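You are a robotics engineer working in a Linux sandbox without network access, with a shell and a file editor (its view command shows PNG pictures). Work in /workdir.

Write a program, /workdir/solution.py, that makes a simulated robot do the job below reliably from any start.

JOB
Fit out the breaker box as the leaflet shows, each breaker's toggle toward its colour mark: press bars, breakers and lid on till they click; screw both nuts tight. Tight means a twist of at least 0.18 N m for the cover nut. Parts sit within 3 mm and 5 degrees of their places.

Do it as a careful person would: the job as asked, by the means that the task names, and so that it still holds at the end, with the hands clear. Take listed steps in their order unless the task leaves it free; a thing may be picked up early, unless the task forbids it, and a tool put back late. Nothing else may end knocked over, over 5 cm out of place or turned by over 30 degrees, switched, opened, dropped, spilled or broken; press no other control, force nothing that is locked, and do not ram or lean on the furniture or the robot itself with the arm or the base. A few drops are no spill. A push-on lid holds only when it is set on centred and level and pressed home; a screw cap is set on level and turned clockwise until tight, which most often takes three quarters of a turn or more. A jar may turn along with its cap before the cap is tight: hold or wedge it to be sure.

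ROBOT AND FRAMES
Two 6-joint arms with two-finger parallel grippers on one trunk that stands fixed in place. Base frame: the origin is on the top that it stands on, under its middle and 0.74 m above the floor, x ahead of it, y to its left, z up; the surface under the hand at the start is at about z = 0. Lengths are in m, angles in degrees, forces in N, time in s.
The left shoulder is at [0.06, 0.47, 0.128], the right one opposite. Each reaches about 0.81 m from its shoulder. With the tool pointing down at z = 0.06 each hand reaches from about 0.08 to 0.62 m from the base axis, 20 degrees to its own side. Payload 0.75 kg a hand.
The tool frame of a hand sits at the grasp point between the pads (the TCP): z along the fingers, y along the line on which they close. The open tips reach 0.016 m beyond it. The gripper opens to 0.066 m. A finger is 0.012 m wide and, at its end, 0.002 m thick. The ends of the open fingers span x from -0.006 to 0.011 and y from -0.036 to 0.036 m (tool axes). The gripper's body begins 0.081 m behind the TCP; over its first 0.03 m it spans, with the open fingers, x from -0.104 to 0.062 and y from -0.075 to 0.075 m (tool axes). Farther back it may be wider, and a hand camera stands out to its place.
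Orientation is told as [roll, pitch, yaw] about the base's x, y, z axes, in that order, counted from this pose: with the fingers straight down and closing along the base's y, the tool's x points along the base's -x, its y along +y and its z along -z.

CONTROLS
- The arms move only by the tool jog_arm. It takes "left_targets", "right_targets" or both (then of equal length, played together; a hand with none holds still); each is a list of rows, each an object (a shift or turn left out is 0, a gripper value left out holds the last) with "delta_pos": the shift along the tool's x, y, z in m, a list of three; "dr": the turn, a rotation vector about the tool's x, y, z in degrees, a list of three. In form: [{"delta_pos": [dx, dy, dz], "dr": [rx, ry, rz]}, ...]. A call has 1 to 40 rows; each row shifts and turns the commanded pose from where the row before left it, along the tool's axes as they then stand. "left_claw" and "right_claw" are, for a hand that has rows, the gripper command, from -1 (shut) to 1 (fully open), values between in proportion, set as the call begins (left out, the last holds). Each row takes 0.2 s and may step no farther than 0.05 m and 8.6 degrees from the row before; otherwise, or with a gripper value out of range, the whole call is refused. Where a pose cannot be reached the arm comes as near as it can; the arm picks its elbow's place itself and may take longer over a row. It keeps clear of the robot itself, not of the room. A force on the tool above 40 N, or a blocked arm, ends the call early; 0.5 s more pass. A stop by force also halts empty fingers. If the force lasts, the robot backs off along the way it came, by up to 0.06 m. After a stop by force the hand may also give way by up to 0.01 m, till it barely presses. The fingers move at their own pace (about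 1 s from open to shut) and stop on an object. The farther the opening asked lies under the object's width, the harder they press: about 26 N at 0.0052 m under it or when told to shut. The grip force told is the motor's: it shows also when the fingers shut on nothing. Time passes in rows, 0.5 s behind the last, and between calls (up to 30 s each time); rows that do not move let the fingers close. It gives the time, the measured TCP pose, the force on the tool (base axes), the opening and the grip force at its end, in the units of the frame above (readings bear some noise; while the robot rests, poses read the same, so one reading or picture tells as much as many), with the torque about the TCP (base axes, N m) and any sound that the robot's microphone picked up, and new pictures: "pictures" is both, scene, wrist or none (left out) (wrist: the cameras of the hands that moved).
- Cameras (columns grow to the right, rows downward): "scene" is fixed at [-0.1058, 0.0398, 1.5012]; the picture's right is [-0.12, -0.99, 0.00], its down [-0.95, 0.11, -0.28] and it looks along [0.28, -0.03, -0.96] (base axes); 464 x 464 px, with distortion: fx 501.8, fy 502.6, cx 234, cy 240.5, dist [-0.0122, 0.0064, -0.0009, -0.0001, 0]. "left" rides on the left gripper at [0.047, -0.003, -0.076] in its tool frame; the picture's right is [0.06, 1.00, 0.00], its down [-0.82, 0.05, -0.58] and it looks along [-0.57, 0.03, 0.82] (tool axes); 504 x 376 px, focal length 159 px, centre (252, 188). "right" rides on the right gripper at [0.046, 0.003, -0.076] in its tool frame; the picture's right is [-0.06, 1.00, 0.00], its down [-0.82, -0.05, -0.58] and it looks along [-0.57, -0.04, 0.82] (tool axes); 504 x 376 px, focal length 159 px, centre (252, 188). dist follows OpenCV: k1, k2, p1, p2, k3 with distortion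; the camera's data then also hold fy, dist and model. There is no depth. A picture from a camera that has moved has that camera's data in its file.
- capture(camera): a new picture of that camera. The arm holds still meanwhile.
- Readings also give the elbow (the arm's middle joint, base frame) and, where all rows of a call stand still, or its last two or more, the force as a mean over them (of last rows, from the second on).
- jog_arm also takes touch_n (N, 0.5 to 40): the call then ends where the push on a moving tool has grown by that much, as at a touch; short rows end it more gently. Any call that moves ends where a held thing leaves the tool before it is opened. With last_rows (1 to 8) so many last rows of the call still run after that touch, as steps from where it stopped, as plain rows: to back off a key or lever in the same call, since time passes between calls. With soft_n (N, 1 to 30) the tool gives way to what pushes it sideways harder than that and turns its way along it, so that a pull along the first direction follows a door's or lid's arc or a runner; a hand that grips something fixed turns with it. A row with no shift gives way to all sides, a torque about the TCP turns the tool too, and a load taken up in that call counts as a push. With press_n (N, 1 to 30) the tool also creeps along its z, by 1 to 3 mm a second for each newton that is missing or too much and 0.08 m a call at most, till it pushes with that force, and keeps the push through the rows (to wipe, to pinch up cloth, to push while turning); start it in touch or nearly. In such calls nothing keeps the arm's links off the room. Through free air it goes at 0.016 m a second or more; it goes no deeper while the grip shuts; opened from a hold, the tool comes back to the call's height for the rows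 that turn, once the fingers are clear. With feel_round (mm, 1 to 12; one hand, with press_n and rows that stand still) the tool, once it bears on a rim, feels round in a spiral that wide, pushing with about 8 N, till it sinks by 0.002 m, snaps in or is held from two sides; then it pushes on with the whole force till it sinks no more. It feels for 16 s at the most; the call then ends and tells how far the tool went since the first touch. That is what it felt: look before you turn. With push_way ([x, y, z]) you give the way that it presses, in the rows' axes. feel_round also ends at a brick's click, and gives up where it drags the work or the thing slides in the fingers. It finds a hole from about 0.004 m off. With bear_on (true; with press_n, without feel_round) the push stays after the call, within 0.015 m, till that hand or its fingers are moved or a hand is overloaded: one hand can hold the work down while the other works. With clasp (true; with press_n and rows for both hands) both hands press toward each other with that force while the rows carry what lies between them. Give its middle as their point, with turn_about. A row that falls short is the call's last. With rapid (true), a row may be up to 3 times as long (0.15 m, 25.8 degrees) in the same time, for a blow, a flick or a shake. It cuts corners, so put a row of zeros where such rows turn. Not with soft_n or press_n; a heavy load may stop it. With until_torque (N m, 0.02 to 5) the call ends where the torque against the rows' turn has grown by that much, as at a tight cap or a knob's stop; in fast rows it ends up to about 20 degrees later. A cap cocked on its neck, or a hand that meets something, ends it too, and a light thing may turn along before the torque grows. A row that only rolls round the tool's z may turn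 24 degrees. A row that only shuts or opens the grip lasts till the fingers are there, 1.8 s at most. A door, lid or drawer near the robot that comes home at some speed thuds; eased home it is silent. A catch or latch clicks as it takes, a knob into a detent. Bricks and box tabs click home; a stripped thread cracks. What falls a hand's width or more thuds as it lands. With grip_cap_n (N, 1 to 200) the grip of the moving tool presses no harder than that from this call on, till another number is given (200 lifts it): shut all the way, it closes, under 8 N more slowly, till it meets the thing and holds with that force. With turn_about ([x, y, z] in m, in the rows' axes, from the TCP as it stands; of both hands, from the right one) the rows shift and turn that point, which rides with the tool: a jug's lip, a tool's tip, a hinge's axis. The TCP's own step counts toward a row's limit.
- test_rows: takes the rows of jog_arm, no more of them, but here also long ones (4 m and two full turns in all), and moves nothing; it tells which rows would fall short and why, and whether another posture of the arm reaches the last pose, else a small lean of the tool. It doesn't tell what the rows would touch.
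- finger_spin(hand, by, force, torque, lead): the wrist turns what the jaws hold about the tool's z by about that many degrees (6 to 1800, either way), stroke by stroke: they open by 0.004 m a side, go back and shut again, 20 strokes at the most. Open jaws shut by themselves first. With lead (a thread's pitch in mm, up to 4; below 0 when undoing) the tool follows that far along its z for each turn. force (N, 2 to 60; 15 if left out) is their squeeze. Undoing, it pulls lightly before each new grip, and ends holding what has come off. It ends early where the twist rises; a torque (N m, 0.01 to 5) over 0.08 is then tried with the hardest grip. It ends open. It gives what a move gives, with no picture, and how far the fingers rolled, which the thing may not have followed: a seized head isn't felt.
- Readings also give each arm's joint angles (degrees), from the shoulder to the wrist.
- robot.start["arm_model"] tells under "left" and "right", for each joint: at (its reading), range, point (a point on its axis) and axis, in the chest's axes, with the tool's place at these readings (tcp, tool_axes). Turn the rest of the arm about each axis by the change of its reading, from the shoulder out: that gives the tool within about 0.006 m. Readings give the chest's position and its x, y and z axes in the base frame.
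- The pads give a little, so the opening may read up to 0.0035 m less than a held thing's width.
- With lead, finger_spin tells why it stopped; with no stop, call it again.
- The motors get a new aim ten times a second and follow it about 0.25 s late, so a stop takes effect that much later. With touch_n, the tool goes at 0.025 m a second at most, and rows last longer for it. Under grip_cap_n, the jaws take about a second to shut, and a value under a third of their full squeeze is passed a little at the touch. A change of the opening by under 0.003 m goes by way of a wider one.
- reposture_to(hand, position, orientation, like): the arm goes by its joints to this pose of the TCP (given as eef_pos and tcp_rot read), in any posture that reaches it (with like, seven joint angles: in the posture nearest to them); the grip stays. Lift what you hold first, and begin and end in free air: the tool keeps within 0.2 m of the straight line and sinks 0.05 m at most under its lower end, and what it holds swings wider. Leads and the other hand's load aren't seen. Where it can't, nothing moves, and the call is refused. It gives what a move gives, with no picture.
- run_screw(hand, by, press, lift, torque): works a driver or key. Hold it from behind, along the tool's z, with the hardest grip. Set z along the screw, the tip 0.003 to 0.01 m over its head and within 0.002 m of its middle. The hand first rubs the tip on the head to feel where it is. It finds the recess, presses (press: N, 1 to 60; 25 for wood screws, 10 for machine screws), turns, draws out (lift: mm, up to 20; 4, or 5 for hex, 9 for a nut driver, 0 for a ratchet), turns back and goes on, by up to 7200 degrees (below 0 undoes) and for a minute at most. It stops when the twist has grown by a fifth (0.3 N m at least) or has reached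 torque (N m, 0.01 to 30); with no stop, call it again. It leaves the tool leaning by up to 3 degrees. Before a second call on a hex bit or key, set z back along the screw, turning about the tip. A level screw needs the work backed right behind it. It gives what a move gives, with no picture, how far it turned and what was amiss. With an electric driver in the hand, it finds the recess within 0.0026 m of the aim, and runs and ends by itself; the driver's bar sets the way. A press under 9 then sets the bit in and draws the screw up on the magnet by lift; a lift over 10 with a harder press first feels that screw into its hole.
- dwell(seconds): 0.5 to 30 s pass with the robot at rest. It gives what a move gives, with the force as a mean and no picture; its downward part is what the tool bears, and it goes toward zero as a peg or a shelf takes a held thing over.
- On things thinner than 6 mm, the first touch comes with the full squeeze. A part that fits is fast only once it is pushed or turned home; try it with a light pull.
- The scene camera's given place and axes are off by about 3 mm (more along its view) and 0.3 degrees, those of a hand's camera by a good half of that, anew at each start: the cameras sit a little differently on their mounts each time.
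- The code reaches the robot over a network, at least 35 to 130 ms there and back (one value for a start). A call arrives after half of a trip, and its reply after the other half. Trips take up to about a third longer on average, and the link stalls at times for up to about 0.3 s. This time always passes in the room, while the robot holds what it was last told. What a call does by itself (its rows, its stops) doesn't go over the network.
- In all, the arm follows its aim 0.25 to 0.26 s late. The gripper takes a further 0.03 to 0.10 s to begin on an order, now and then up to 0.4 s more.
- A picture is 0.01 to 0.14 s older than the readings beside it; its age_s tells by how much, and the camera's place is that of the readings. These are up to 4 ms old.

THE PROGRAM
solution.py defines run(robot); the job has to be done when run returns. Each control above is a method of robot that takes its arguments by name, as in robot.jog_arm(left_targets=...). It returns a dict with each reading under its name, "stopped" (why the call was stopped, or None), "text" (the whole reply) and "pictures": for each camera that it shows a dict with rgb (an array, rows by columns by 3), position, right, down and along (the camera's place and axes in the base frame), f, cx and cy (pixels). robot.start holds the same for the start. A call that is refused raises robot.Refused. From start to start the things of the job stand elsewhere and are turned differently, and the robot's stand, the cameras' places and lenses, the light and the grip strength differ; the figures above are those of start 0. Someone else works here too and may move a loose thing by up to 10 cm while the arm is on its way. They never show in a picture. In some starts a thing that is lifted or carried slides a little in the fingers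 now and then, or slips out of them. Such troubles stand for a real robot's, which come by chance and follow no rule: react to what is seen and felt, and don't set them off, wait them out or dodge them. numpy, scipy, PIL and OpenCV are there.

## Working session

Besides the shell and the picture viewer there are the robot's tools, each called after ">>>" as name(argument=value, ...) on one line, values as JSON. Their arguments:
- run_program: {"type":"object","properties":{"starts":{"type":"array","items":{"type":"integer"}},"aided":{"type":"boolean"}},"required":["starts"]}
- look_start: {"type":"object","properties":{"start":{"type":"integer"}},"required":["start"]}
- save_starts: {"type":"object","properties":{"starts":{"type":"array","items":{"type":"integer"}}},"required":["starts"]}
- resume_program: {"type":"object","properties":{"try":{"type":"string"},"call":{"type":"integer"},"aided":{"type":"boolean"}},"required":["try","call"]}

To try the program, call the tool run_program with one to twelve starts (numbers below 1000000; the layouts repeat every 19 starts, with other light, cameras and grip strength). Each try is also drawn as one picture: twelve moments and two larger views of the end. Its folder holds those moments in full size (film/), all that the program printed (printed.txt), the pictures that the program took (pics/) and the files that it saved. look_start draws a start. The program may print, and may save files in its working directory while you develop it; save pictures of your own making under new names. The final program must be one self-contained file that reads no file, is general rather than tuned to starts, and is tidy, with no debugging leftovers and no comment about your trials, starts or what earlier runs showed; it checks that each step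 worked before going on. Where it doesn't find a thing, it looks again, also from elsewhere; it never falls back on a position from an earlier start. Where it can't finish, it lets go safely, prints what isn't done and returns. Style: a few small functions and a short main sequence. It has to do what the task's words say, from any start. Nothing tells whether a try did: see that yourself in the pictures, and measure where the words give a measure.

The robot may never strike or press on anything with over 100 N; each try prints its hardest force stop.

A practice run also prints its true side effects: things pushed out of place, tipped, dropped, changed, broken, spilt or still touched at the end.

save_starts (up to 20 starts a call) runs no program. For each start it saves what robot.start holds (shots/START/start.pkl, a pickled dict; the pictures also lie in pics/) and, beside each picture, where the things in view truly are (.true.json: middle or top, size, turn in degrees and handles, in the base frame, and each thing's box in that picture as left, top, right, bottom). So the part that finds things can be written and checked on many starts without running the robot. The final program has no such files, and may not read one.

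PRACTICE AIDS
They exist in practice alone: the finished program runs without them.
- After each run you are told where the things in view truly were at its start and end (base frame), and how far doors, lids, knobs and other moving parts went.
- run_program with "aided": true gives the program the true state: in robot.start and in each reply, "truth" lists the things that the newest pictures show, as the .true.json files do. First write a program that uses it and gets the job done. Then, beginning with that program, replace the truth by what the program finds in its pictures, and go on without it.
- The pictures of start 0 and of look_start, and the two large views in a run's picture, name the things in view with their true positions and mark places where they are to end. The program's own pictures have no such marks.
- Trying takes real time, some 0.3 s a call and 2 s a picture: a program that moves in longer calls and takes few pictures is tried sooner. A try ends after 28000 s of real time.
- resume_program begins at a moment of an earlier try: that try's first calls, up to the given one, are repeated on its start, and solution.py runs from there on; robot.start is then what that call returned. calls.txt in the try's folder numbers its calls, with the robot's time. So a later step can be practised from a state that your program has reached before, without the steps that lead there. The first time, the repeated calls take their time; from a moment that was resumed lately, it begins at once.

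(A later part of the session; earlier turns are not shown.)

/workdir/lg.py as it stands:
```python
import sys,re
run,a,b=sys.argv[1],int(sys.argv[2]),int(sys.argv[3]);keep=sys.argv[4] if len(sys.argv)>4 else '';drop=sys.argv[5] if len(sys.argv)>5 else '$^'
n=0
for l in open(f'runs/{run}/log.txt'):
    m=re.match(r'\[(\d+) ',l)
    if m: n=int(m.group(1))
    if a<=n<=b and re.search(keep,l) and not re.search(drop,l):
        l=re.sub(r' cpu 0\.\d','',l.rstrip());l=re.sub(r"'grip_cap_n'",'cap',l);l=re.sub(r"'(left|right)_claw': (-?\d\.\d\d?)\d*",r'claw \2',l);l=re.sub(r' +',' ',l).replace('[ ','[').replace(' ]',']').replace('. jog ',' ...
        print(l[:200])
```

>>> run_program(starts=[46,50,54,55,56,57,58,59,60,61,62,63], aided=true)

```text
start 46: the program ran to its end; ended at 1133 s after 661 calls; force stops 0; side effects: none; picture: runs/026_start46/film.png
truly, at the start (base frame, m): busbar comb middle [0.46, 0.075, 0.024], turned -90.0 degrees; breaker box cover middle [0.336, 0.469, 0.049], turned 167.0 degrees; earth terminal bar middle [0.457, 0.331, 0.021], turned -129.0 degrees; neutral terminal bar middle [0.476, 0.256, 0.021], turned -25.0 degrees; main breaker block middle [0.154, -0.174, 0.046], turned -178.0 degrees; twenty amp breaker middle [0.395, -0.14, 0.046], turned -90.0 degrees; ten amp breaker middle [0.25, -0.26, 0.046], turned -90.0 degrees; sixteen amp breaker middle [0.25, -0.14, 0.046], turned -90.0 degrees; sixteen amp breaker middle [0.395, -0.26, 0.046], turned -90.0 degrees; twenty amp breaker middle [0.25, -0.32, 0.046], turned -90.0 degrees; ten amp breaker middle [0.395, -0.2, 0.046], turned -90.0 degrees; sixteen amp breaker middle [0.25, -0.2, 0.046], turned -90.0 degrees; cover nut middle [0.39, 0.207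, 0.019], turned 179.0 degrees; cover nut middle [0.478, -0.266, 0.019], turned 79.0 degrees; window lid middle [0.316, 0.307, 0.021], turned -154.0 degrees; breaker box work board middle [0.325, 0.075, 0.01], turned -90.0 degrees
truly, at the end (base frame, m): breaker box cover middle [0.262, 0.075, 0.059], turned 90.0 degrees; main breaker block middle [0.263, 0.138, 0.054], turned -90.0 degrees; twenty amp breaker middle [0.263, 0.037, 0.054], turned -90.0 degrees; ten amp breaker middle [0.263, 0.019, 0.054], turned -90.0 degrees; sixteen amp breaker middle [0.263, 0.001, 0.054], turned -90.0 degrees; sixteen amp breaker middle [0.263, 0.056, 0.054], turned -90.0 degrees; twenty amp breaker middle [0.263, 0.11, 0.054], turned -90.0 degrees; ten amp breaker middle [0.263, 0.092, 0.054], turned -90.0 degrees; sixteen amp breaker middle [0.263, 0.074, 0.054], turned -90.0 degrees; cover nut middle [0.263, 0.199, 0.09], turned -135.0 degrees; cover nut middle [0.263, -0.051, 0.09], turned -61.0 degrees; window lid middle [0.262, 0.075, 0.099], turned -90.0 degrees; breaker box back middle [0.263, 0.074, 0.052], turned -90.0 degrees; breaker box work board middle [0.323, 0.074, 0.01], turned -90.0 degrees

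start 50: the program ran to its end; ended at 1237 s after 735 calls; force stops 0; side effects: none; picture: runs/026_start50/film.png
truly, at the start (base frame, m): busbar comb middle [0.51, 0.025, 0.024], turned -90.0 degrees; breaker box cover middle [0.359, 0.468, 0.045], turned 74.0 degrees; earth terminal bar middle [0.529, -0.237, 0.021], turned -110.0 degrees; neutral terminal bar middle [0.455, -0.134, 0.021], turned 120.0 degrees; main breaker block middle [0.532, -0.344, 0.046], turned -7.0 degrees; twenty amp breaker middle [0.445, -0.19, 0.046], turned -90.0 degrees; ten amp breaker middle [0.3, -0.31, 0.046], turned -90.0 degrees; sixteen amp breaker middle [0.3, -0.19, 0.046], turned -90.0 degrees; sixteen amp breaker middle [0.445, -0.31, 0.046], turned -90.0 degrees; twenty amp breaker middle [0.3, -0.37, 0.046], turned -90.0 degrees; ten amp breaker middle [0.445, -0.25, 0.046], turned -90.0 degrees; sixteen amp breaker middle [0.3, -0.25, 0.046], turned -90.0 degrees; cover nut middle [0.54, -0.177, 0.019], turned -54.0 degrees; cover nut middle [0.525, -0.09, 0.019], turned 102.0 degrees; window lid middle [0.281, 0.263, 0.021], turned -180.0 degrees; breaker box back middle [0.315, 0.025, 0.052], turned -90.0 degrees
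truly, at the end (base frame, m): breaker box cover middle [0.315, 0.025, 0.059], turned 90.0 degrees; main breaker block middle [0.315, 0.088, 0.054], turned -90.0 degrees; twenty amp breaker middle [0.315, -0.012, 0.054], turned -90.0 degrees; ten amp breaker middle [0.315, 0.043, 0.054], turned -90.0 degrees; sixteen amp breaker middle [0.314, -0.048, 0.054], turned -90.0 degrees; sixteen amp breaker middle [0.315, 0.025, 0.054], turned -90.0 degrees; twenty amp breaker middle [0.315, 0.061, 0.054], turned -90.0 degrees; ten amp breaker middle [0.315, -0.03, 0.054], turned -90.0 degrees; sixteen amp breaker middle [0.315, 0.006, 0.054], turned -90.0 degrees; cover nut middle [0.314, -0.1, 0.09], turned -165.0 degrees; cover nut middle [0.315, 0.15, 0.09], turned 56.0 degrees; window lid middle [0.315, 0.025, 0.099], turned -90.0 degrees; breaker box back middle [0.315, 0.025, 0.052], turned -90.0 degrees

start 54: the program ran to its end; ended at 1025 s after 615 calls; force stops 0; side effects: none; picture: runs/026_start54/film.png
truly, at the start (base frame, m): busbar comb middle [0.51, -0.075, 0.024], turned -90.0 degrees; breaker box cover middle [0.398, 0.321, 0.045], turned -154.0 degrees; earth terminal bar middle [0.451, -0.148, 0.021], turned 171.0 degrees; neutral terminal bar middle [0.538, -0.223, 0.021], turned -85.0 degrees; main breaker block middle [0.525, -0.359, 0.046], turned -4.0 degrees; twenty amp breaker middle [0.445, -0.29, 0.046], turned -90.0 degrees; ten amp breaker middle [0.3, -0.41, 0.046], turned -90.0 degrees; sixteen amp breaker middle [0.3, -0.29, 0.046], turned -90.0 degrees; sixteen amp breaker middle [0.445, -0.41, 0.046], turned -90.0 degrees; twenty amp breaker middle [0.3, -0.47, 0.046], turned -90.0 degrees;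 ten amp breaker middle [0.445, -0.35, 0.046], turned -90.0 degrees; sixteen amp breaker middle [0.3, -0.35, 0.046], turned -90.0 degrees; cover nut middle [0.457, 0.076, 0.019], turned 51.0 degrees; cover nut middle [0.443, 0.028, 0.019], turned -103.0 degrees; window lid middle [0.375, 0.137, 0.021], turned 0.0 degrees; breaker box back middle [0.315, -0.075, 0.052], turned -90.0 degrees
truly, at the end (base frame, m): breaker box cover middle [0.313, -0.073, 0.059], turned 90.0 degrees; main breaker block middle [0.313, -0.01, 0.054], turned -90.0 degrees; twenty amp breaker middle [0.313, -0.11, 0.054], turned -90.0 degrees; ten amp breaker middle [0.313, -0.128, 0.054], turned -90.0 degrees; sixteen amp breaker middle [0.313, -0.147, 0.054], turned -90.0 degrees; sixteen amp breaker middle [0.313, -0.074, 0.054], turned -90.0 degrees; twenty amp breaker middle [0.313, -0.037, 0.054], turned -90.0 degrees; ten amp breaker middle [0.313, -0.056, 0.054], turned -90.0 degrees; sixteen amp breaker middle [0.313, -0.092, 0.054], turned -90.0 degrees; cover nut middle [0.313, 0.051, 0.09], turned 124.0 degrees; cover nut middle [0.313, -0.199, 0.09], turned 69.0 degrees; window lid middle [0.313, -0.073, 0.099], turned 90.0 degrees; breaker box back middle [0.313, -0.074, 0.052], turned -90.0 degrees; breaker box work board middle [0.374, -0.074, 0.01], turned -90.0 degrees

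start 55: the program ran to its end; ended at 818 s after 335 calls; force stops 0; side effects: none; picture: runs/026_start55/film.png
truly, at the start (base frame, m): busbar comb middle [0.51, 0.075, 0.024], turned -90.0 degrees; breaker box cover middle [0.424, 0.504, 0.045], turned 94.0 degrees; earth terminal bar middle [0.589, -0.194, 0.006], turned -124.0 degrees; neutral terminal bar middle [0.516, 0.243, 0.021], turned 30.0 degrees; main breaker block middle [0.283, -0.428, 0.018], turned -79.0 degrees; twenty amp breaker middle [0.445, -0.14, 0.046], turned -90.0 degrees; ten amp breaker middle [0.3, -0.26, 0.046], turned -90.0 degrees; sixteen amp breaker middle [0.3, -0.14, 0.046], turned -90.0 degrees; sixteen amp breaker middle [0.445, -0.26, 0.046], turned -90.0 degrees; twenty amp breaker middle [0.3, -0.32, 0.046], turned -90.0 degrees; ten amp breaker middle [0.445, -0.2, 0.046], turned -90.0 degrees; sixteen amp breaker middle [0.3, -0.2, 0.046], turned -90.0 degrees; cover nut middle [0.246, 0.273, 0.019], turned -24.0 degrees; cover nut middle [0.217, -0.235, 0.019], turned 124.0 degrees; window lid middle [0.375, 0.287, 0.021], turned 0.0 degrees; breaker box back middle [0.315, 0.075, 0.052], turned -90.0 degrees
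truly, at the end (base frame, m): busbar comb middle [0.51, 0.075, 0.024], turned -90.0 degrees; breaker box cover middle [0.424, 0.504, 0.045], turned 94.0 degrees; earth terminal bar middle [0.589, -0.194, 0.006], turned -124.0 degrees; neutral terminal bar middle [0.516, 0.243, 0.021], turned 30.0 degrees; main breaker block middle [0.283, -0.428, 0.018], turned -79.0 degrees; twenty amp breaker middle [0.445, -0.14, 0.046], turned -90.0 degrees; ten amp breaker middle [0.3, -0.26, 0.046], turned -90.0 degrees; sixteen amp breaker middle [0.3, -0.14, 0.046], turned -90.0 degrees; sixteen amp breaker middle [0.445, -0.26, 0.046], turned -90.0 degrees; twenty amp breaker middle [0.3, -0.32, 0.046], turned -90.0 degrees; ten amp breaker middle [0.445, -0.2, 0.046], turned -90.0 degrees; sixteen amp breaker middle [0.3, -0.2, 0.046], turned -90.0 degrees; cover nut middle [0.246, 0.273, 0.019], turned -24.0 degrees; cover nut middle [0.217, -0.235, 0.019], turned 124.0 degrees; window lid middle [0.375, 0.287, 0.021], turned 0.0 degrees; breaker box work board middle [0.375, 0.075, 0.01], turned -90.0 degrees
[72] Mishap: the earth bar is not where it was.
[84] Mishap: the earth bar is not where it was.
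[96] Mishap: the earth bar is not where it was.
[262] Mishap: the earth bar is not where it was.
[332] Mishap: the earth bar is not where it was.
))
                 ~~~~~~~~^^
  File "solution.py", line 1679, in _lk
    v=_look(s);_S['looks'].append(dict(_snap(_S['bench']),pic=_S['pic'],arm=s.name,pose=v.pose,truth=_S['truth']));log('look pic',_S['pic'],s.name,_p(s.tool()));return v
  File "solution.py", line 613, in look
    reply = self.robot.capture(camera=self.name)
  File "solution.py", line 1650, in call
    if _S['clock']-_S.get('tstep',0)>700: _S['tstep']=_S['clock'];raise TimeoutError('dev step cap')
                                                                  ^^^^^^^^^^^^^^^^^^^^^^^^^^^^^^^^^^
TimeoutError: dev step cap

start 56: the program ran to its end; ended at 1305 s after 777 calls; force stops 0; side effects: none; picture: runs/026_start56/film.png
truly, at the start (base frame, m): busbar comb middle [0.51, 0.025, 0.024], turned -90.0 degrees; breaker box cover middle [0.45, 0.403, 0.044], turned -1.0 degrees; earth terminal bar middle [0.532, -0.257, 0.021], turned 40.0 degrees; neutral terminal bar middle [0.464, 0.042, 0.021], turned -117.0 degrees; main breaker block middle [0.406, -0.439, 0.043], turned 180.0 degrees; twenty amp breaker middle [0.445, -0.19, 0.046], turned -90.0 degrees; ten amp breaker middle [0.3, -0.31, 0.046], turned -90.0 degrees; sixteen amp breaker middle [0.3, -0.19, 0.046], turned -90.0 degrees; sixteen amp breaker middle [0.445, -0.31, 0.046], turned -90.0 degrees; twenty amp breaker middle [0.3, -0.37, 0.046], turned -90.0 degrees; ten amp breaker middle [0.445, -0.25, 0.046], turned -90.0 degrees; sixteen amp breaker middle [0.3, -0.25, 0.046], turned -90.0 degrees; cover nut middle [0.524, 0.201, 0.019], turned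 123.0 degrees; cover nut middle [0.529, -0.189, 0.019], turned -170.0 degrees; window lid middle [0.375, 0.237, 0.021], turned 0.0 degrees; breaker box back middle [0.315, 0.025, 0.052], turned -90.0 degrees
truly, at the end (base frame, m): breaker box cover middle [0.311, 0.024, 0.059], turned -90.0 degrees; main breaker block middle [0.311, 0.088, 0.054], turned -90.0 degrees; twenty amp breaker middle [0.311, -0.012, 0.054], turned -90.0 degrees; ten amp breaker middle [0.311, -0.03, 0.054], turned -90.0 degrees; sixteen amp breaker middle [0.311, -0.048, 0.054], turned -90.0 degrees; sixteen amp breaker middle [0.311, 0.024, 0.054], turned -90.0 degrees; twenty amp breaker middle [0.311, 0.061, 0.054], turned -90.0 degrees; ten amp breaker middle [0.311, 0.043, 0.054], turned -90.0 degrees; sixteen amp breaker middle [0.311, 0.006, 0.054], turned -90.0 degrees; cover nut middle [0.311, 0.149, 0.09], turned -105.0 degrees; cover nut middle [0.311, -0.101, 0.09], turned -149.0 degrees; window lid middle [0.311, 0.024, 0.099], turned -90.0 degrees
[556] Mishap: the nut does not sit in its place.
[629] Mishap: the nut is stuck above the cover.

start 57: the program ran to its end; ended at 1115 s after 699 calls; force stops 0; side effects: none; picture: runs/026_start57/film.png
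truly, at the start (base frame, m): busbar comb middle [0.46, -0.025, 0.024], turned -90.0 degrees; breaker box cover middle [0.341, 0.36, 0.045], turned -10.0 degrees; earth terminal bar middle [0.416, -0.047, 0.021], turned -117.0 degrees; neutral terminal bar middle [0.405, 0.057, 0.021], turned 18.0 degrees; main breaker block middle [0.459, -0.467, 0.043], turned -11.0 degrees; twenty amp breaker middle [0.395, -0.24, 0.046], turned -90.0 degrees; ten amp breaker middle [0.25, -0.36, 0.046], turned -90.0 degrees; sixteen amp breaker middle [0.25, -0.24, 0.046], turned -90.0 degrees; sixteen amp breaker middle [0.395, -0.36, 0.046], turned -90.0 degrees; twenty amp breaker middle [0.25, -0.42, 0.046], turned -90.0 degrees; ten amp breaker middle [0.395, -0.3, 0.046], turned -90.0 degrees; sixteen amp breaker middle [0.25, -0.3, 0.046], turned -90.0 degrees; cover nut middle [0.485, -0.225, 0.019], turned -66.0 degrees; cover nut middle [0.169, -0.26, 0.019], turned 153.0 degrees; window lid middle [0.384, 0.186, 0.021], turned -9.0 degrees
truly, at the end (base frame, m): breaker box cover middle [0.264, -0.026, 0.059], turned -90.0 degrees; main breaker block middle [0.264, 0.038, 0.054], turned -90.0 degrees; twenty amp breaker middle [0.264, -0.062, 0.054], turned -90.0 degrees; ten amp breaker middle [0.264, -0.008, 0.054], turned -90.0 degrees; sixteen amp breaker middle [0.264, -0.099, 0.054], turned -90.0 degrees; sixteen amp breaker middle [0.264, -0.026, 0.054], turned -90.0 degrees; twenty amp breaker middle [0.264, 0.011, 0.054], turned -90.0 degrees; ten amp breaker middle [0.264, -0.08, 0.054], turned -90.0 degrees; sixteen amp breaker middle [0.264, -0.044, 0.054], turned -90.0 degrees; cover nut middle [0.264, -0.151, 0.09], turned 121.0 degrees; cover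 nut middle [0.264, 0.099, 0.09], turned -12.0 degrees; window lid middle [0.264, -0.026, 0.099], turned -90.0 degrees; breaker box back middle [0.264, -0.026, 0.052], turned -90.0 degrees
[258] Mishap: the yellow breaker is no longer held as it was.

start 58: the program ran to its end; ended at 968 s after 593 calls; force stops 0; side effects: none; picture: runs/026_start58/film.png
truly, at the start (base frame, m): busbar comb middle [0.51, -0.075, 0.024], turned -90.0 degrees; breaker box cover middle [0.302, 0.326, 0.045], turned 27.0 degrees; earth terminal bar middle [0.453, -0.103, 0.021], turned -134.0 degrees; neutral terminal bar middle [0.482, -0.029, 0.021], turned -78.0 degrees; main breaker block middle [0.335, -0.622, 0.037], turned 48.0 degrees; twenty amp breaker middle [0.445, -0.29, 0.046], turned -90.0 degrees; ten amp breaker middle [0.3, -0.41, 0.046], turned -90.0 degrees; sixteen amp breaker middle [0.3, -0.29, 0.046], turned -90.0 degrees; sixteen amp breaker middle [0.445, -0.41, 0.046], turned -90.0 degrees; twenty amp breaker middle [0.3, -0.47, 0.046], turned -90.0 degrees; ten amp breaker middle [0.445, -0.35, 0.046], turned -90.0 degrees; sixteen amp breaker middle [0.3, -0.35, 0.046], turned -90.0 degrees; cover nut middle [0.494, 0.131, 0.019], turned 61.0 degrees; cover nut middle [0.47, -0.25, 0.019], turned 132.0 degrees; window lid middle [0.375, 0.137, 0.021], turned 0.0 degrees; breaker box back middle [0.315, -0.075, 0.052], turned -90.0 degrees
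truly, at the end (base frame, m): breaker box cover middle [0.315, -0.075, 0.059], turned 90.0 degrees; main breaker block middle [0.315, -0.012, 0.054], turned -90.0 degrees; twenty amp breaker middle [0.315, -0.112, 0.054], turned -90.0 degrees; ten amp breaker middle [0.315, -0.13, 0.054], turned -90.0 degrees; sixteen amp breaker middle [0.315, -0.094, 0.054], turned -91.0 degrees; sixteen amp breaker middle [0.315, -0.148, 0.054], turned -90.0 degrees; twenty amp breaker middle [0.315, -0.039, 0.054], turned -90.0 degrees; ten amp breaker middle [0.315, -0.057, 0.054], turned -90.0 degrees; sixteen amp breaker middle [0.315, -0.076, 0.054], turned -90.0 degrees; cover nut middle [0.315, 0.049, 0.09], turned 9.0 degrees; cover nut middle [0.315, -0.201, 0.09], turned -115.0 degrees; window lid middle [0.315, -0.075, 0.099], turned 90.0 degrees; breaker box back middle [0.315, -0.076, 0.052], turned -90.0 degrees; breaker box work board middle [0.375, -0.075, 0.01], turned -90.0 degrees

start 59: the program ran to its end; ended at 1132 s after 690 calls; force stops 0; side effects: none; picture: runs/026_start59/film.png
truly, at the start (base frame, m): busbar comb middle [0.51, 0.025, 0.024], turned -90.0 degrees; breaker box cover middle [0.362, 0.44, 0.045], turned 177.0 degrees; earth terminal bar middle [0.482, -0.043, 0.021], turned 92.0 degrees; neutral terminal bar middle [0.532, 0.156, 0.021], turned -18.0 degrees; main breaker block middle [0.504, -0.408, 0.046], turned -43.0 degrees; twenty amp breaker middle [0.445, -0.19, 0.046], turned -90.0 degrees; ten amp breaker middle [0.3, -0.31, 0.046], turned -90.0 degrees; sixteen amp breaker middle [0.3, -0.19, 0.046], turned -90.0 degrees; sixteen amp breaker middle [0.445, -0.31, 0.046], turned -90.0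 degrees; twenty amp breaker middle [0.3, -0.37, 0.046], turned -90.0 degrees; ten amp breaker middle [0.445, -0.25, 0.046], turned -90.0 degrees; sixteen amp breaker middle [0.3, -0.25, 0.046], turned -90.0 degrees; cover nut middle [0.507, 0.203, 0.019], turned -90.0 degrees; cover nut middle [0.48, -0.149, 0.019], turned 41.0 degrees; window lid middle [0.375, 0.237, 0.021], turned 0.0 degrees; breaker box back middle [0.315, 0.025, 0.052], turned -90.0 degrees
truly, at the end (base frame, m): breaker box cover middle [0.314, 0.024, 0.059], turned 90.0 degrees; main breaker block middle [0.314, 0.088, 0.054], turned -90.0 degrees; twenty amp breaker middle [0.314, -0.012, 0.054], turned -90.0 degrees; ten amp breaker middle [0.314, 0.043, 0.054], turned -91.0 degrees; sixteen amp breaker middle [0.314, -0.048, 0.054], turned -90.0 degrees; sixteen amp breaker middle [0.314, 0.025, 0.054], turned -90.0 degrees; twenty amp breaker middle [0.314, 0.061, 0.054], turned -90.0 degrees; ten amp breaker middle [0.314, -0.03, 0.054], turned -90.0 degrees; sixteen amp breaker middle [0.314, 0.006, 0.054], turned -90.0 degrees; cover nut middle [0.314, 0.15, 0.09], turned -156.0 degrees; cover nut middle [0.314, -0.1, 0.09], turned -106.0 degrees; window lid middle [0.314, 0.024, 0.099], turned -90.0 degrees; breaker box back middle [0.314, 0.025, 0.052], turned -90.0 degrees; breaker box work board middle [0.375, 0.025, 0.01], turned -90.0 degrees
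[375] Mishap: the yellow breaker has slid in the fingers.
[376] Mishap: the yellow breaker is no longer held as it was.

start 60: the program ran to its end; ended at 1029 s after 621 calls; force stops 0; side effects: none; picture: runs/026_start60/film.png
truly, at the start (base frame, m): busbar comb middle [0.51, 0.025, 0.024], turned -90.0 degrees; breaker box cover middle [0.369, 0.443, 0.045], turned -139.0 degrees; earth terminal bar middle [0.546, -0.241, 0.021], turned -22.0 degrees; neutral terminal bar middle [0.474, 0.15, 0.021], turned 83.0 degrees; main breaker block middle [0.202, -0.282, 0.046], turned 0.0 degrees; twenty amp breaker middle [0.445, -0.19, 0.046], turned -90.0 degrees; ten amp breaker middle [0.3, -0.31, 0.046], turned -90.0 degrees; sixteen amp breaker middle [0.3, -0.19, 0.046], turned -90.0 degrees; sixteen amp breaker middle [0.445, -0.31, 0.046], turned -90.0 degrees; twenty amp breaker middle [0.3, -0.37, 0.046], turned -90.0 degrees; ten amp breaker middle [0.445, -0.25, 0.046], turned -90.0 degrees; sixteen amp breaker middle [0.3, -0.25, 0.046], turned -90.0 degrees; cover nut middle [0.521, 0.229, 0.019], turned 174.0 degrees; cover nut middle [0.535, -0.351, 0.019], turned 43.0 degrees; window lid middle [0.375, 0.237, 0.021], turned 0.0 degrees; breaker box back middle [0.315, 0.025, 0.052], turned -90.0 degrees
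truly, at the end (base frame, m): breaker box cover middle [0.314, 0.025, 0.059], turned 90.0 degrees; main breaker block middle [0.314, 0.089, 0.054], turned -90.0 degrees; twenty amp breaker middle [0.314, -0.011, 0.054], turned -90.0 degrees; ten amp breaker middle [0.314, -0.029, 0.054], turned -90.0 degrees; sixteen amp breaker middle [0.314, -0.047, 0.054], turned -90.0 degrees; sixteen amp breaker middle [0.314, 0.007, 0.054], turned -90.0 degrees; twenty amp breaker middle [0.314, 0.062, 0.054], turned -90.0 degrees; ten amp breaker middle [0.314, 0.044, 0.054], turned -90.0 degrees; sixteen amp breaker middle [0.314, 0.026, 0.054], turned -90.0 degrees; cover nut middle [0.314, 0.151, 0.09], turned -58.0 degrees; cover nut middle [0.314, -0.099, 0.09], turned 25.0 degrees; window lid middle [0.314, 0.025, 0.099], turned -90.0 degrees; breaker box back middle [0.314, 0.026, 0.052], turned -90.0 degrees

start 61: the program ran to its end; ended at 1119 s after 687 calls; force stops 0; side effects: none; picture: runs/026_start61/film.png
truly, at the start (base frame, m): busbar comb middle [0.46, 0.075, 0.024], turned -90.0 degrees; breaker box cover middle [0.356, 0.519, 0.045], turned 5.0 degrees; earth terminal bar middle [0.523, -0.198, 0.017], turned -31.0 degrees; neutral terminal bar middle [0.439, 0.289, 0.021], turned -61.0 degrees; main breaker block middle [0.347, -0.415, 0.042], turned -15.0 degrees; twenty amp breaker middle [0.395, -0.14, 0.046], turned -90.0 degrees; ten amp breaker middle [0.25, -0.26, 0.046], turned -90.0 degrees; sixteen amp breaker middle [0.25, -0.14, 0.046], turned -90.0 degrees; sixteen amp breaker middle [0.395, -0.26, 0.046], turned -90.0 degrees; twenty amp breaker middle [0.25, -0.32, 0.046], turned -90.0 degrees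; ten amp breaker middle [0.395, -0.2, 0.046], turned -90.0 degrees; sixteen amp breaker middle [0.25, -0.2, 0.046], turned -90.0 degrees; cover nut middle [0.468, 0.192, 0.019], turned -125.0 degrees; cover nut middle [0.382, 0.18, 0.019], turned -152.0 degrees; window lid middle [0.287, 0.303, 0.021], turned -180.0 degrees; breaker box back middle [0.265, 0.075, 0.052], turned -90.0 degrees
truly, at the end (base frame, m): breaker box cover middle [0.263, 0.076, 0.059], turned -90.0 degrees; main breaker block middle [0.264, 0.139, 0.054], turned -90.0 degrees; twenty amp breaker middle [0.264, 0.039, 0.054], turned -90.0 degrees; ten amp breaker middle [0.264, 0.021, 0.054], turned -90.0 degrees; sixteen amp breaker middle [0.264, 0.057, 0.054], turned -90.0 degrees; sixteen amp breaker middle [0.264, 0.076, 0.054], turned -90.0 degrees; twenty amp breaker middle [0.264, 0.112, 0.054], turned -90.0 degrees; ten amp breaker middle [0.264, 0.094, 0.054], turned -90.0 degrees; sixteen amp breaker middle [0.264, 0.003, 0.054], turned -90.0 degrees; cover nut middle [0.263, -0.049, 0.09], turned 172.0 degrees; cover nut middle [0.264, 0.201, 0.09], turned 122.0 degrees; window lid middle [0.263, 0.076, 0.099], turned 90.0 degrees; breaker box back middle [0.264, 0.076, 0.052], turned -90.0 degrees; breaker box work board middle [0.324, 0.076, 0.01], turned -90.0 degrees

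start 62: the program ran to its end; ended at 1058 s after 606 calls; force stops 0; side effects: none; picture: runs/026_start62/film.png
truly, at the start (base frame, m): busbar comb middle [0.46, 0.075, 0.024], turned -90.0 degrees; breaker box cover middle [0.428, 0.459, 0.044], turned -4.0 degrees; earth terminal bar middle [0.427, -0.101, 0.021], turned -174.0 degrees; neutral terminal bar middle [0.406, -0.051, 0.021], turned 107.0 degrees; main breaker block middle [0.264, -0.47, 0.037], turned -92.0 degrees; twenty amp breaker middle [0.395, -0.14, 0.046], turned -90.0 degrees; ten amp breaker middle [0.25, -0.26, 0.046], turned -90.0 degrees; sixteen amp breaker middle [0.25, -0.14, 0.046], turned -90.0 degrees; sixteen amp breaker middle [0.395, -0.26, 0.046], turned -90.0 degrees; twenty amp breaker middle [0.25, -0.32, 0.046], turned -90.0 degrees; ten amp breaker middle [0.395, -0.2, 0.046], turned -90.0 degrees; sixteen amp breaker middle [0.25, -0.2, 0.046], turned -90.0 degrees; cover nut middle [0.494, 0.004, 0.019], turned -24.0 degrees; cover nut middle [0.474, -0.157, 0.019], turned 18.0 degrees; window lid middle [0.325, 0.287, 0.021], turned 0.0 degrees; breaker box work board middle [0.325, 0.075, 0.01], turned -90.0 degrees
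truly, at the end (base frame, m): breaker box cover middle [0.264, 0.076, 0.059], turned -90.0 degrees; main breaker block middle [0.263, 0.14, 0.054], turned -90.0 degrees; twenty amp breaker middle [0.263, 0.04, 0.054], turned -90.0 degrees; ten amp breaker middle [0.263, 0.021, 0.054], turned -90.0 degrees; sixteen amp breaker middle [0.263, 0.003, 0.054], turned -90.0 degrees; sixteen amp breaker middle [0.263, 0.058, 0.054], turned -90.0 degrees; twenty amp breaker middle [0.263, 0.112, 0.054], turned -90.0 degrees; ten amp breaker middle [0.263, 0.094, 0.054], turned -90.0 degrees; sixteen amp breaker middle [0.263, 0.076, 0.054], turned -90.0 degrees; cover nut middle [0.263, 0.201, 0.09], turned 49.0 degrees; cover nut middle [0.264, -0.049, 0.09], turned -37.0 degrees; window lid middle [0.264, 0.076, 0.099], turned -90.0 degrees; breaker box back middle [0.263, 0.076, 0.052], turned -90.0 degrees; breaker box work board middle [0.324, 0.076, 0.01], turned -90.0 degrees
[94] Mishap: the neutral bar is not where it was.

start 63: the program ran to its end; ended at 958 s after 581 calls; force stops 0; side effects: none; picture: runs/026_start63/film.png
truly, at the start (base frame, m): busbar comb middle [0.46, 0.075, 0.024], turned -90.0 degrees; breaker box cover middle [0.349, 0.523, 0.045], turned 73.0 degrees; earth terminal bar middle [0.396, 0.016, 0.021], turned -70.0 degrees; neutral terminal bar middle [0.457, 0.255, 0.021], turned 152.0 degrees; main breaker block middle [0.217, -0.459, 0.037], turned 51.0 degrees; twenty amp breaker middle [0.395, -0.14, 0.046], turned -90.0 degrees; ten amp breaker middle [0.25, -0.26, 0.046], turned -90.0 degrees; sixteen amp breaker middle [0.25, -0.14, 0.046], turned -90.0 degrees; sixteen amp breaker middle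 [0.395, -0.26, 0.046], turned -90.0 degrees; twenty amp breaker middle [0.25, -0.32, 0.046], turned -90.0 degrees; ten amp breaker middle [0.395, -0.2, 0.046], turned -90.0 degrees; sixteen amp breaker middle [0.25, -0.2, 0.046], turned -90.0 degrees; cover nut middle [0.396, 0.213, 0.019], turned 110.0 degrees; cover nut middle [0.481, -0.225, 0.019], turned 54.0 degrees; window lid middle [0.325, 0.287, 0.021], turned 0.0 degrees; breaker box back middle [0.265, 0.075, 0.052], turned -90.0 degrees
truly, at the end (base frame, m): breaker box cover middle [0.264, 0.074, 0.059], turned 90.0 degrees; main breaker block middle [0.264, 0.138, 0.054], turned -90.0 degrees; twenty amp breaker middle [0.264, 0.038, 0.054], turned -90.0 degrees; ten amp breaker middle [0.264, 0.02, 0.054], turned -90.0 degrees; sixteen amp breaker middle [0.264, 0.001, 0.054], turned -90.0 degrees; sixteen amp breaker middle [0.264, 0.056, 0.054], turned -90.0 degrees; twenty amp breaker middle [0.264, 0.111, 0.054], turned -90.0 degrees; ten amp breaker middle [0.264, 0.092, 0.054], turned -90.0 degrees; sixteen amp breaker middle [0.264, 0.074, 0.054], turned -90.0 degrees; cover nut middle [0.264, 0.199, 0.09], turned -80.0 degrees; cover nut middle [0.264, -0.051, 0.09], turned -24.0 degrees; window lid middle [0.264, 0.074, 0.099], turned -90.0 degrees; breaker box back middle [0.264, 0.074, 0.052], turned -90.0 degrees; breaker box work board middle [0.324, 0.075, 0.01], turned -90.0 degrees
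```

```bash
cd /workdir
python3 lg.py 026_start55 60 100 'ident earth|STOCK earth|plan|refit|PRINT|look pic' | head -60
```

```text
[61 108] look pic 29 left [240.6 431.6 149.2] yaw 90.0 tilt 0.2
[63 110] look pic 30 left [240.5 538.5 150.5] yaw 89.9 tilt 0.1
[65 113] look pic 31 left [469.1 537.5 150] yaw 90.1 tilt 0.2
[67 115] look pic 32 left [469 651.5 149.6] yaw 89.9 tilt 0.6
[69 118] look pic 33 left [240.9 648.6 148.4] yaw 90.1 tilt 0.5
[69 118] ident earth bar 0.45 [577.5 -178.4 9.1] yaw -120.2 tilt 89.9
 STOCK earth bar [577.5 -178.4 9.1] yaw -120.2 tilt 89.9 | true-est [1.7 -9 -3.1] yaw -34 tilt 90 cpu 101.7
[69 118] < plan earth bar right cost 27.8 lean 105 w 56 final False from [577.5 -178.4 9.1] yaw 59.8 tilt 89.9 to [421.1 -305.6 14.8] yaw -78.2 tilt 90.0 cpu 17.4
[72 157] look pic 34 right [581.1 -180.2 70.9] yaw -34.4 tilt 15.7
[72 157] refit earth bar 0.00 (0.16) [0 0 0] [0 0 0] | true-est [1.7 -9 -3.1] yaw -34 tilt 90
[72 157] PRINT Mishap: the earth bar is not where it was.
[76 164] look pic 35 right [451.8 15.3 144.8] yaw -88.0 tilt 21.0
[78 166] look pic 36 right [449.7 -96 149.2] yaw -90.1 tilt 0.2
[80 168] look pic 37 right [449.2 -206.4 148.3] yaw -89.7 tilt 0.4
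[82 170] look pic 38 right [449.8 -317.1 149.7] yaw -89.7 tilt 0.4
[82 170] ident earth bar 0.37 [577.1 -179.3 9.4] yaw -101.2 tilt 89.3
 STOCK earth bar [577.1 -179.3 9.4] yaw -101.2 tilt 89.3 | true-est [2.2 -8.1 -3.5] yaw -34 tilt 90 cpu 15.5
[82 170] < plan earth bar right cost 28.3 lean 105 w 56 final False from [577.1 -179.3 9.4] yaw 78.8 tilt 89.3 to [421.1 -305.6 14.8] yaw -78.2 tilt 90.0 cpu 15.3
[84 203] look pic 39 right [579.4 -181.2 73.1] yaw -34.0 tilt 16.3
[84 203] refit earth bar 0.00 (0.09) [0 0 0] [0 0 0] | true-est [2.2 -8.1 -3.5] yaw -34 tilt 90
[84 203] PRINT Mishap: the earth bar is not where it was.
[88 209] look pic 40 right [430.6 -16.1 142] yaw -89.5 tilt 10.1
[90 211] look pic 41 right [428.8 -128.2 148.9] yaw -89.9 tilt 0.1
[92 213] look pic 42 right [427.8 -237.1 148.9] yaw -90.0 tilt 0.2
[94 215] look pic 43 right [428.6 -346.5 147] yaw -89.9 tilt 0.5
[94 215] ident earth bar 0.36 [576.2 -179.7 10.7] yaw 58.9 tilt 89.9
 STOCK earth bar [576.2 -179.7 10.7] yaw 58.9 tilt 89.9 | true-est [2.9 -7.9 -4.7] yaw -34 tilt 90 cpu 14.6
[94 215] < plan earth bar right cost 27.1 lean 105 w 56 final False from [576.2 -179.7 10.7] yaw -121.1 tilt 89.9 to [421.1 -305.6 14.8] yaw -78.2 tilt 90.0 cpu 13.9
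[96 247] look pic 44 right [577.6 -180.6 73.5] yaw -33.2 tilt 15.0
[96 247] refit earth bar 0.00 (0.13) [0 0 0] [0 0 0] | true-est [2.9 -7.9 -4.7] yaw -34 tilt 90
[96 247] PRINT Mishap: the earth bar is not where it was.
[100 253] look pic 45 right [467.6 -41.9 148.5] yaw -89.3 tilt 12.6
```

```bash
cd /workdir; python3 lg.py 026_start56 505 560 '' 'ident|STOCK|settle' | head -110
```

```text
[505 848] l 4 [315 154 102.8] F [-0 -2 3] Tz 0.01 gap 40.0
[506 849] l 3 {claw -1.0} [315.1 153.9 101.5] F [1 -1 7] Tz -0.01 gap 25.0
[507 853] l 14 {'until_torque': 0.15} [314 153.9 100.5] F [-2 3 -0] Tz -0.02 gap 25.0
[508 854] l 3 {claw 0.21} [314.1 154 100.4] F [-1 1 1] Tz 0.03 gap 39.7
[509 858] l 14 [314.8 154.3 99.9] F [1 -1 2] Tz 0.01 gap 39.7
[509 858] < twist False
[510 859] l 1 [315.7 154.4 100.6] F [0 -0 -3] Tz -0.02 gap 39.7
[511 860] l 1 [315.5 154.6 103] F [-0 -0 -4] Tz 0.0 gap 39.7
[512 861] l 3 {claw -1.0} [315.9 153.9 103.5] F [4 -4 -1] Tz 0.03 gap 25.0
[513 865] l 14 {'until_torque': 0.15} [315.1 153.4 103.2] F [3 -5 -2] Tz 0.08 gap 25.0
[514 866] l 3 {claw 0.21} [315.1 153.6 103.7] F [1 -1 -4] Tz 0.0 gap 40.0
[515 870] l 14 [315.7 154.1 105] F [3 -3 -3] Tz -0.01 gap 40.0
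[515 870] < twist False
[516 871] l 3 {claw -1.0} [315.7 154.1 105.3] F [2 -2 -2] Tz 0.01 gap 24.6
[517 875] l 14 {'until_torque': 0.15} [315.5 153.3 104.6] F [2 -4 -2] Tz 0.0 gap 24.6
[518 876] l 3 {claw 0.21} [315.9 153.7 104.8] F [2 -5 -2] Tz 0.03 gap 39.7
[519 880] l 14 [315.9 153.9 105.4] F [2 -3 -2] Tz -0.04 gap 39.7
[519 880] < twist False
[520 881] l 3 {claw -1.0} [316 153.9 105.6] F [4 -5 1] Tz -0.06 gap 24.0
[521 885] l 14 {'until_torque': 0.15} [315.4 153.3 105.5] F [-0 -1 -4] Tz -0.01 gap 23.0
[522 886] l 3 {claw 0.21} [315.2 153.3 105.6] F [-1 0 -1] Tz -0.01 gap 40.3
[523 890] l 14 [316.3 154 106.3] F [0 -1 -2] Tz -0.01 gap 40.3
[523 890] < twist False
[524 891] l 1 [314.7 155.6 104.2] F [4 -4 0] Tz -0.05 gap 40.3
[525 892] l 3 {claw -1.0} [314.2 156.7 104.1] F [1 -0 0] Tz 0.03 gap 23.7
[526 896] l 14 {'until_torque': 0.15} [311.2 156.5 103.5] F [0 -2 1] Tz 0.05 gap 23.4
[527 898] l 3 {claw 0.21} [311.6 156.7 103.7] F [1 -1 -1] Tz 0.01 gap 40.3
[528 901] l 14 [312.7 156.6 103.8] F [4 -5 1] Tz -0.04 gap 40.3
[528 901] < twist False
[529 902] l 1 [314.4 154.6 104.3] F [-1 1 -1] Tz -0.03 gap 40.3
[530 903] l 3 {claw -1.0} [315.3 153.8 105.5] F [-5 4 -0] Tz 0.0 gap 23.4
[531 907] l 14 {'until_torque': 0.15} [315.2 154.2 104.9] F [-4 3 -2] Tz 0.0 gap 23.4
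[532 909] l 3 {claw 0.21} [315.2 154.1 104.9] F [-2 1 -1] Tz 0.01 gap 40.3
[533 912] l 14 [316.6 154 105.6] F [-2 4 -2] Tz -0.03 gap 40.3
[533 912] < twist False
[534 913] l 1 [315.1 155.7 105] F [1 -0 -1] Tz -0.05 gap 40.3
[535 915] l 3 {claw -1.0} [314.4 155.9 104.9] F [2 -4 -0] Tz 0.0 gap 24.3
[536 918] l 14 {'until_torque': 0.15} [312.8 155.7 104.1] F [2 -3 4] Tz 0.2 gap 24.0
[537 920] l 3 {claw 0.21} [312.8 155.7 104.1] F [-0 0 -0] Tz 0.01 gap 40.0
[538 924] l 14 [313.5 156.2 103.9] F [3 -2 -0] Tz 0.01 gap 40.0
[538 924] < twist False
[539 925] l 1 [315.4 155 104.2] F [-2 3 -1] Tz -0.01 gap 40.0
[540 926] l 3 {claw -1.0} [315.3 153.1 105.3] F [-5 3 1] Tz 0.02 gap 24.3
[541 927] l 14 {'until_torque': 0.15} [313.8 151.7 105.3] F [0 -2 0] Tz -0.12 gap 24.0 STOPPED stopped in row 3 (left hand): the torque grew by the amount asked; the commanded pose is now the measured
[542 929] l 3 {claw 0.21} [314.5 152.4 105.3] F [2 -2 2] Tz 0.0 gap 40.0
[543 930] l 1 [314.4 153.3 105.4] F [-0 1 0] Tz -0.01 gap 40.0
[543 930] < twist True
[544 930] l 1 [315.3 157 104] F [4 -5 -1] Tz -0.02 gap 40.0
[545 932] l 3 {claw -1.0} [314.1 157 103.8] F [5 -10 0] Tz -0.01 gap 24.6
[546 934] l 16 {'until_torque': 0.27} [314.1 157.5 103.8] F [-0 2 -0] Tz -0.2 gap 24.6 STOPPED stopped in row 5 (left hand): the torque grew by the amount asked; the commanded pose is now the measured
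[547 936] l 3 {claw 0.21} [314 157.3 103.8] F [-1 0 1] Tz -0.04 gap 39.7
[548 937] l 1 [313.6 157.2 103.8] F [-2 2 -1] Tz 0.01 gap 39.7
[548 937] < twist True
[549 938] l 4 [316.8 153.5 135.8] F [0 -1 -4] Tz -0.02 gap 39.7
[550 940] l 3 {claw 1.0} [316.6 153.2 137.4] F [2 -1 -4] Tz -0.02 gap 65.6
[550 940] > look_at_seat
[551 940] look pic 116 left [315.4 146.7 137.4] yaw -76.4 tilt 0.6
[551 940] sight True 0.57 n866 [1.1 0.1 0.4] [-0 -0.1 0.1]
[552 943] l 9 [318 162.4 147.3] F [5 -7 -0] Tz 0.04 gap 65.6
[553 943] look pic 117 left [317.5 156.1 147.5] yaw -116.0 tilt 0.4
[553 943] sight True 0.71 n608 [0.2 0.6 0.2] [0 -0.1 -0]
[554 946] l 9 [326.8 166.6 159] F [-3 4 -2] Tz 0.02 gap 65.6
[555 946] look pic 118 left [326.3 160.9 159.3] yaw -155.9 tilt 0.5
[555 946] sight True 0.53 n1450 [0.1 -0.3 0.3] [-0.1 -0 -0]
[556 948] l 9 [336.5 165.1 173.7] F [-5 6 -2] Tz -0.03 gap 65.6
[556 948] !! look_at_seat the nut does not sit in its place
[556 948] !! screw_down the nut does not sit in its place
[556 948] PRINT Mishap: the nut does not sit in its place.
[556 948] > get_clear
[557 950] l 3 {claw 1.0} [336.8 165 173.9] F [-5 5 -2] Tz 0.04 gap 65.6
[558 952] l 6 [337.1 164.5 233.2] F [-6 6 -4] Tz 0.02 gap 65.6
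[558 952] > take_stock [0.34 0.16 0.17]
[559 955] l 14 {claw 1.0} [279.8 -13.7 150.4] F [-4 12 -3] Tz -0.02 gap 65.6
[560 955] look pic 119 left [278.8 -19.3 149.6] yaw 89.7 tilt 0.4
```

```bash
cd /workdir; python3 lg.py 026_start56 478 505 '' 'ident|STOCK' | head -60; python3 lg.py 026_start56 561 700 'STOCK nut|ident nut|plan|refit|look_at|PRINT|twist|sink|STEP|HEARD|check_hold' | head -60
```

```text
[478 803] l 1 [527.8 207.8 50.6] F [-1 1 2] Tz -0.02 gap 41.0
[478 803] < settle True [0.1 1.1 -1.4] [0.2 0.5 0.6]
[479 803] look pic 111 left [526.5 204.3 49.6] yaw -118.0 tilt 5.2
[479 803] refit nut 0.47 (0.47) [-0.1 0 0.1] [-0 0 -0.2] | true-est [0.4 2.5 0.3] yaw -147 tilt 0
[480 805] l 4 [527.2 206.1 31.4] F [2 -0 3] Tz -0.07 gap 41.0
[481 806] l 1 [527.1 206.3 27.9] F [2 -1 3] Tz -0.02 gap 41.0
[482 808] l 3 {claw -1.0} [527 206 26.7] F [0 -0 6] Tz -0.06 gap 23.4
[483 810] l 8 [528.2 205.9 72.3] F [1 0 -4] Tz 0.0 gap 23.4
[484 810] look pic 112 left [526.9 202.4 71.3] yaw -118.5 tilt 5.0
[484 810] < check_hold m-0.05 slid 0.5 far 0.48 | true-est [0.2 3.1 0.7] yaw -140 tilt 1
[484 810] < pick_up True
[484 810] > insert
[485 818] l 35 [309.9 149 132.5] F [5 -6 -1] Tz 0.02 gap 23.4
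[485 818] > take_aim
[486 818] look pic 113 left [308.9 142.3 132.5] yaw 30.6 tilt 5.2
[486 818] sight True 0.82 n671 [-0.1 -0.1 0.3] [-0 -0 0]
[486 818] < check_hold m0.04 slid 0.0 far 0.37 | true-est [0.1 3.9 0.2] yaw 10 tilt 1
[487 820] l 1 [309.6 149.1 132.2] F [0 -0 2] Tz 0.05 gap 23.4
[488 820] l 1 [309.6 149.1 132.1] F [-1 0 2] Tz 0.06 gap 23.4
[489 821] l 1 [310.1 149.3 131] F [-4 5 -1] Tz 0.05 gap 23.4
[489 821] < settle False [-0.8 0.2 0.8] [0.5 -0.2 -0.2]
[490 822] l 2 [311 150.7 120.7] F [0 -1 2] Tz -0.01 gap 23.4
[490 822] > take_aim
[491 822] look pic 114 left [310 144 120.9] yaw 30.2 tilt 5.1
[491 822] sight True 0.83 n790 [-0 -0.1 0.1] [-0 -0 0]
[491 822] < check_hold m0.12 slid 0.0 far 0.36 | true-est [-0 4.4 0] yaw 9 tilt 1
[492 824] l 2 [311.7 149.4 114.5] F [-0 0 3] Tz 0.03 gap 23.4
[493 825] l 1 [309.8 148.9 112.8] F [2 -1 2] Tz 0.01 gap 23.4
[494 826] l 1 [310.8 148.6 112.6] F [1 -1 0] Tz 0.02 gap 23.4
[495 827] l 1 [311.3 149.2 112.5] F [2 -3 2] Tz 0.02 gap 23.4
[495 827] < settle True [0.4 -0 -2.4] [-0.2 0.1 0.3]
[496 829] l 6 [311.5 149.8 103.4] F [-1 -1 6] Tz 0.04 gap 23.4
[496 829] < sink h 0.3 off [0.6 0.6 0.3] [0.1 -0.1 -0.1]
[497 830] l 1 [311.5 149.7 103.4] F [-2 2 5] Tz 0.0 gap 23.4
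[497 830] > let_go
[498 831] l 3 {claw -0.09} [311.5 149.7 103.5] F [-0 -0 -0] Tz -0.05 gap 30.4
[499 833] l 5 [312.6 148.4 139.7] F [1 -0 -5] Tz 0.01 gap 30.4
[499 833] < insert None cpu 1.3
[499 833] > screw_down
[500 842] l 40 {claw 1.0} [314.3 154.1 137.9] F [0 -0 2] Tz -0.03 gap 65.9
[500 842] > look_at_seat
[501 842] look pic 115 left [313.2 147.6 138] yaw -77.4 tilt 0.1
[501 842] sight True 0.79 n818 [-0.2 0.2 -0.3] [0 0 0.1]
[501 842] < look_at_seat 0.52 [0.2 1.7 -2.4] [-0.6 -0.1 0.2] | true-est [1.1 3.9 -0.2] yaw 9 tilt 0
[502 844] l 4 {claw 0.21} [315 153.9 125.6] F [-2 0 2] Tz 0.03 gap 40.0
[503 845] l 1 [314.9 154 121.7] F [-2 2 0] Tz 0.01 gap 40.0
[504 846] l 1 [315.7 152.7 122] F [-3 4 -1] Tz 0.04 gap 40.0
[504 846] < settle True [0.3 -0.4 -0.4] [0.3 0.3 -0.2]
[505 848] l 4 [315 154 102.8] F [-0 -2 3] Tz 0.01 gap 40.0
[505 848] < settle True [-0 -0.7 -2.6] [0.3 0.4 -0.2]
[574 972] ident nut 0.29 [312.9 149.2 80.9] yaw 123.2 tilt 1.8
 STOCK nut [525.6 -195.7 9] yaw 22.0 tilt 0.0 | true-est [2.4 8.7 0.4] yaw -80 tilt 0
 STOCK nut [312.9 149.2 80.9] yaw 123.2 tilt 1.8 | true-est [-0.2 3.7 -0.5] yaw -6 tilt 0 cpu 1.4
[574 972] < plan nut left cost 0.9 lean 5 w 25 final True from [312.9 149.2 80.9] yaw 93.2 tilt 1.8 to [313.9 145.1 86.6] yaw 120.4 tilt 0.0 cpu 1.1
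[576 979] refit nut 0.51 (0.51) [-0.4 -0.2 -4.6] [0.4 -1.7 -1.4] | true-est [0.5 3.9 4] yaw -6 tilt 0
[581 983] refit nut 0.43 (0.43) [-0.3 -0.3 0.2] [-0 0 -0] | true-est [0.8 4.2 3.8] yaw -6 tilt 0
[586 990] < check_hold m-0.05 slid 1.3 far 0.26 | true-est [1.1 4.7 4.7] yaw -6 tilt 7
[588 992] < check_hold m0.04 slid 1.3 far 0.37 | true-est [-0.1 4.5 1.2] yaw 7 tilt 11
[593 997] < check_hold m0.12 slid 0.0 far 0.39 | true-est [-0.3 3.2 0.9] yaw 7 tilt 5
[601 1007] < sink h 2.4 off [1.5 1.1 2.4] [-0.2 -0.6 -0.1]
[604 1009] < check_hold m0.07 slid 0.7 far 0.40 | true-est [0.2 4.3 2.1] yaw 7 tilt 3
[608 1014] < sink h 2.0 off [1.6 0.3 2] [-0.1 -0 -0.1]
[612 1027] > look_at_seat
[613 1027] < look_at_seat 0.51 [1.9 1.3 -2.7] [-0.1 -0.4 0.1] | true-est [1.1 4.9 2.8] yaw 8 tilt 2
[620 1037] < twist True
[626 1048] < twist True
[628 1051] > look_at_seat
[629 1051] < look_at_seat 0.55 [0.5 0.4 -1.7] [-0.2 -0 -0] | true-est [-1.9 5.9 2.8] yaw -4 tilt 2
[629 1051] PRINT Mishap: the nut is stuck above the cover.
 STOCK nut [525.6 -195.7 9] yaw 22.0 tilt 0.0 | true-est [2.4 8.7 0.4] yaw -80 tilt 0
[648 1084] > look_at_seat
[649 1084] < look_at_seat 0.55 [0.6 0.3 -2.3] [0 -0.2 0] | true-est [-1.9 5.9 2.8] yaw -4 tilt 2
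[659 1096] < twist True
[664 1102] < twist True
[666 1106] > look_at_seat
[667 1106] < look_at_seat 0.56 [0.2 0.3 -3.5] [-0.3 -0 -0.3] | true-est [-1.9 5.9 2.8] yaw -15 tilt 2
[667 1106] ==== STEP 13 nut open 0 cpu 164
[667 1106] < plan nut right cost 1.2 lean 0 w 25 final True from [525.6 -195.7 9] yaw 172.0 tilt 0.0 to [315.7 -104.9 86.6] yaw -149.6 tilt 0.0
[670 1116] refit nut 0.41 (0.41) [2.6 5.2 -2.2] [-0 0 0.1] | true-est [-0.2 3.5 2.6] yaw -80 tilt 0
[673 1119] refit nut 0.40 (0.40) [-0.2 0.5 0.6] [0 0 0.3] | true-est [0 3.1 2] yaw -80 tilt 0
[678 1126] < check_hold m-0.05 slid 0.7 far 0.49 | true-est [-1.2 3.1 3.1] yaw -74 tilt 0
[680 1129] < check_hold m0.04 slid 0.0 far 0.40 | true-est [-3.5 6 2.5] yaw -36 tilt 2
[685 1134] < check_hold m0.12 slid 0.0 far 0.42 | true-est [-3.1 5.7 2.3] yaw -36 tilt 2
[691 1141] < sink h 1.9 off [-0.1 -0.5 1.9] [0.1 0.1 -0]
[696 1156] > look_at_seat
[697 1156] < look_at_seat 0.56 [0.4 0.2 -1.1] [1 -0.5 0] | true-est [-2.7 5.9 -0.2] yaw -39 tilt 0
```

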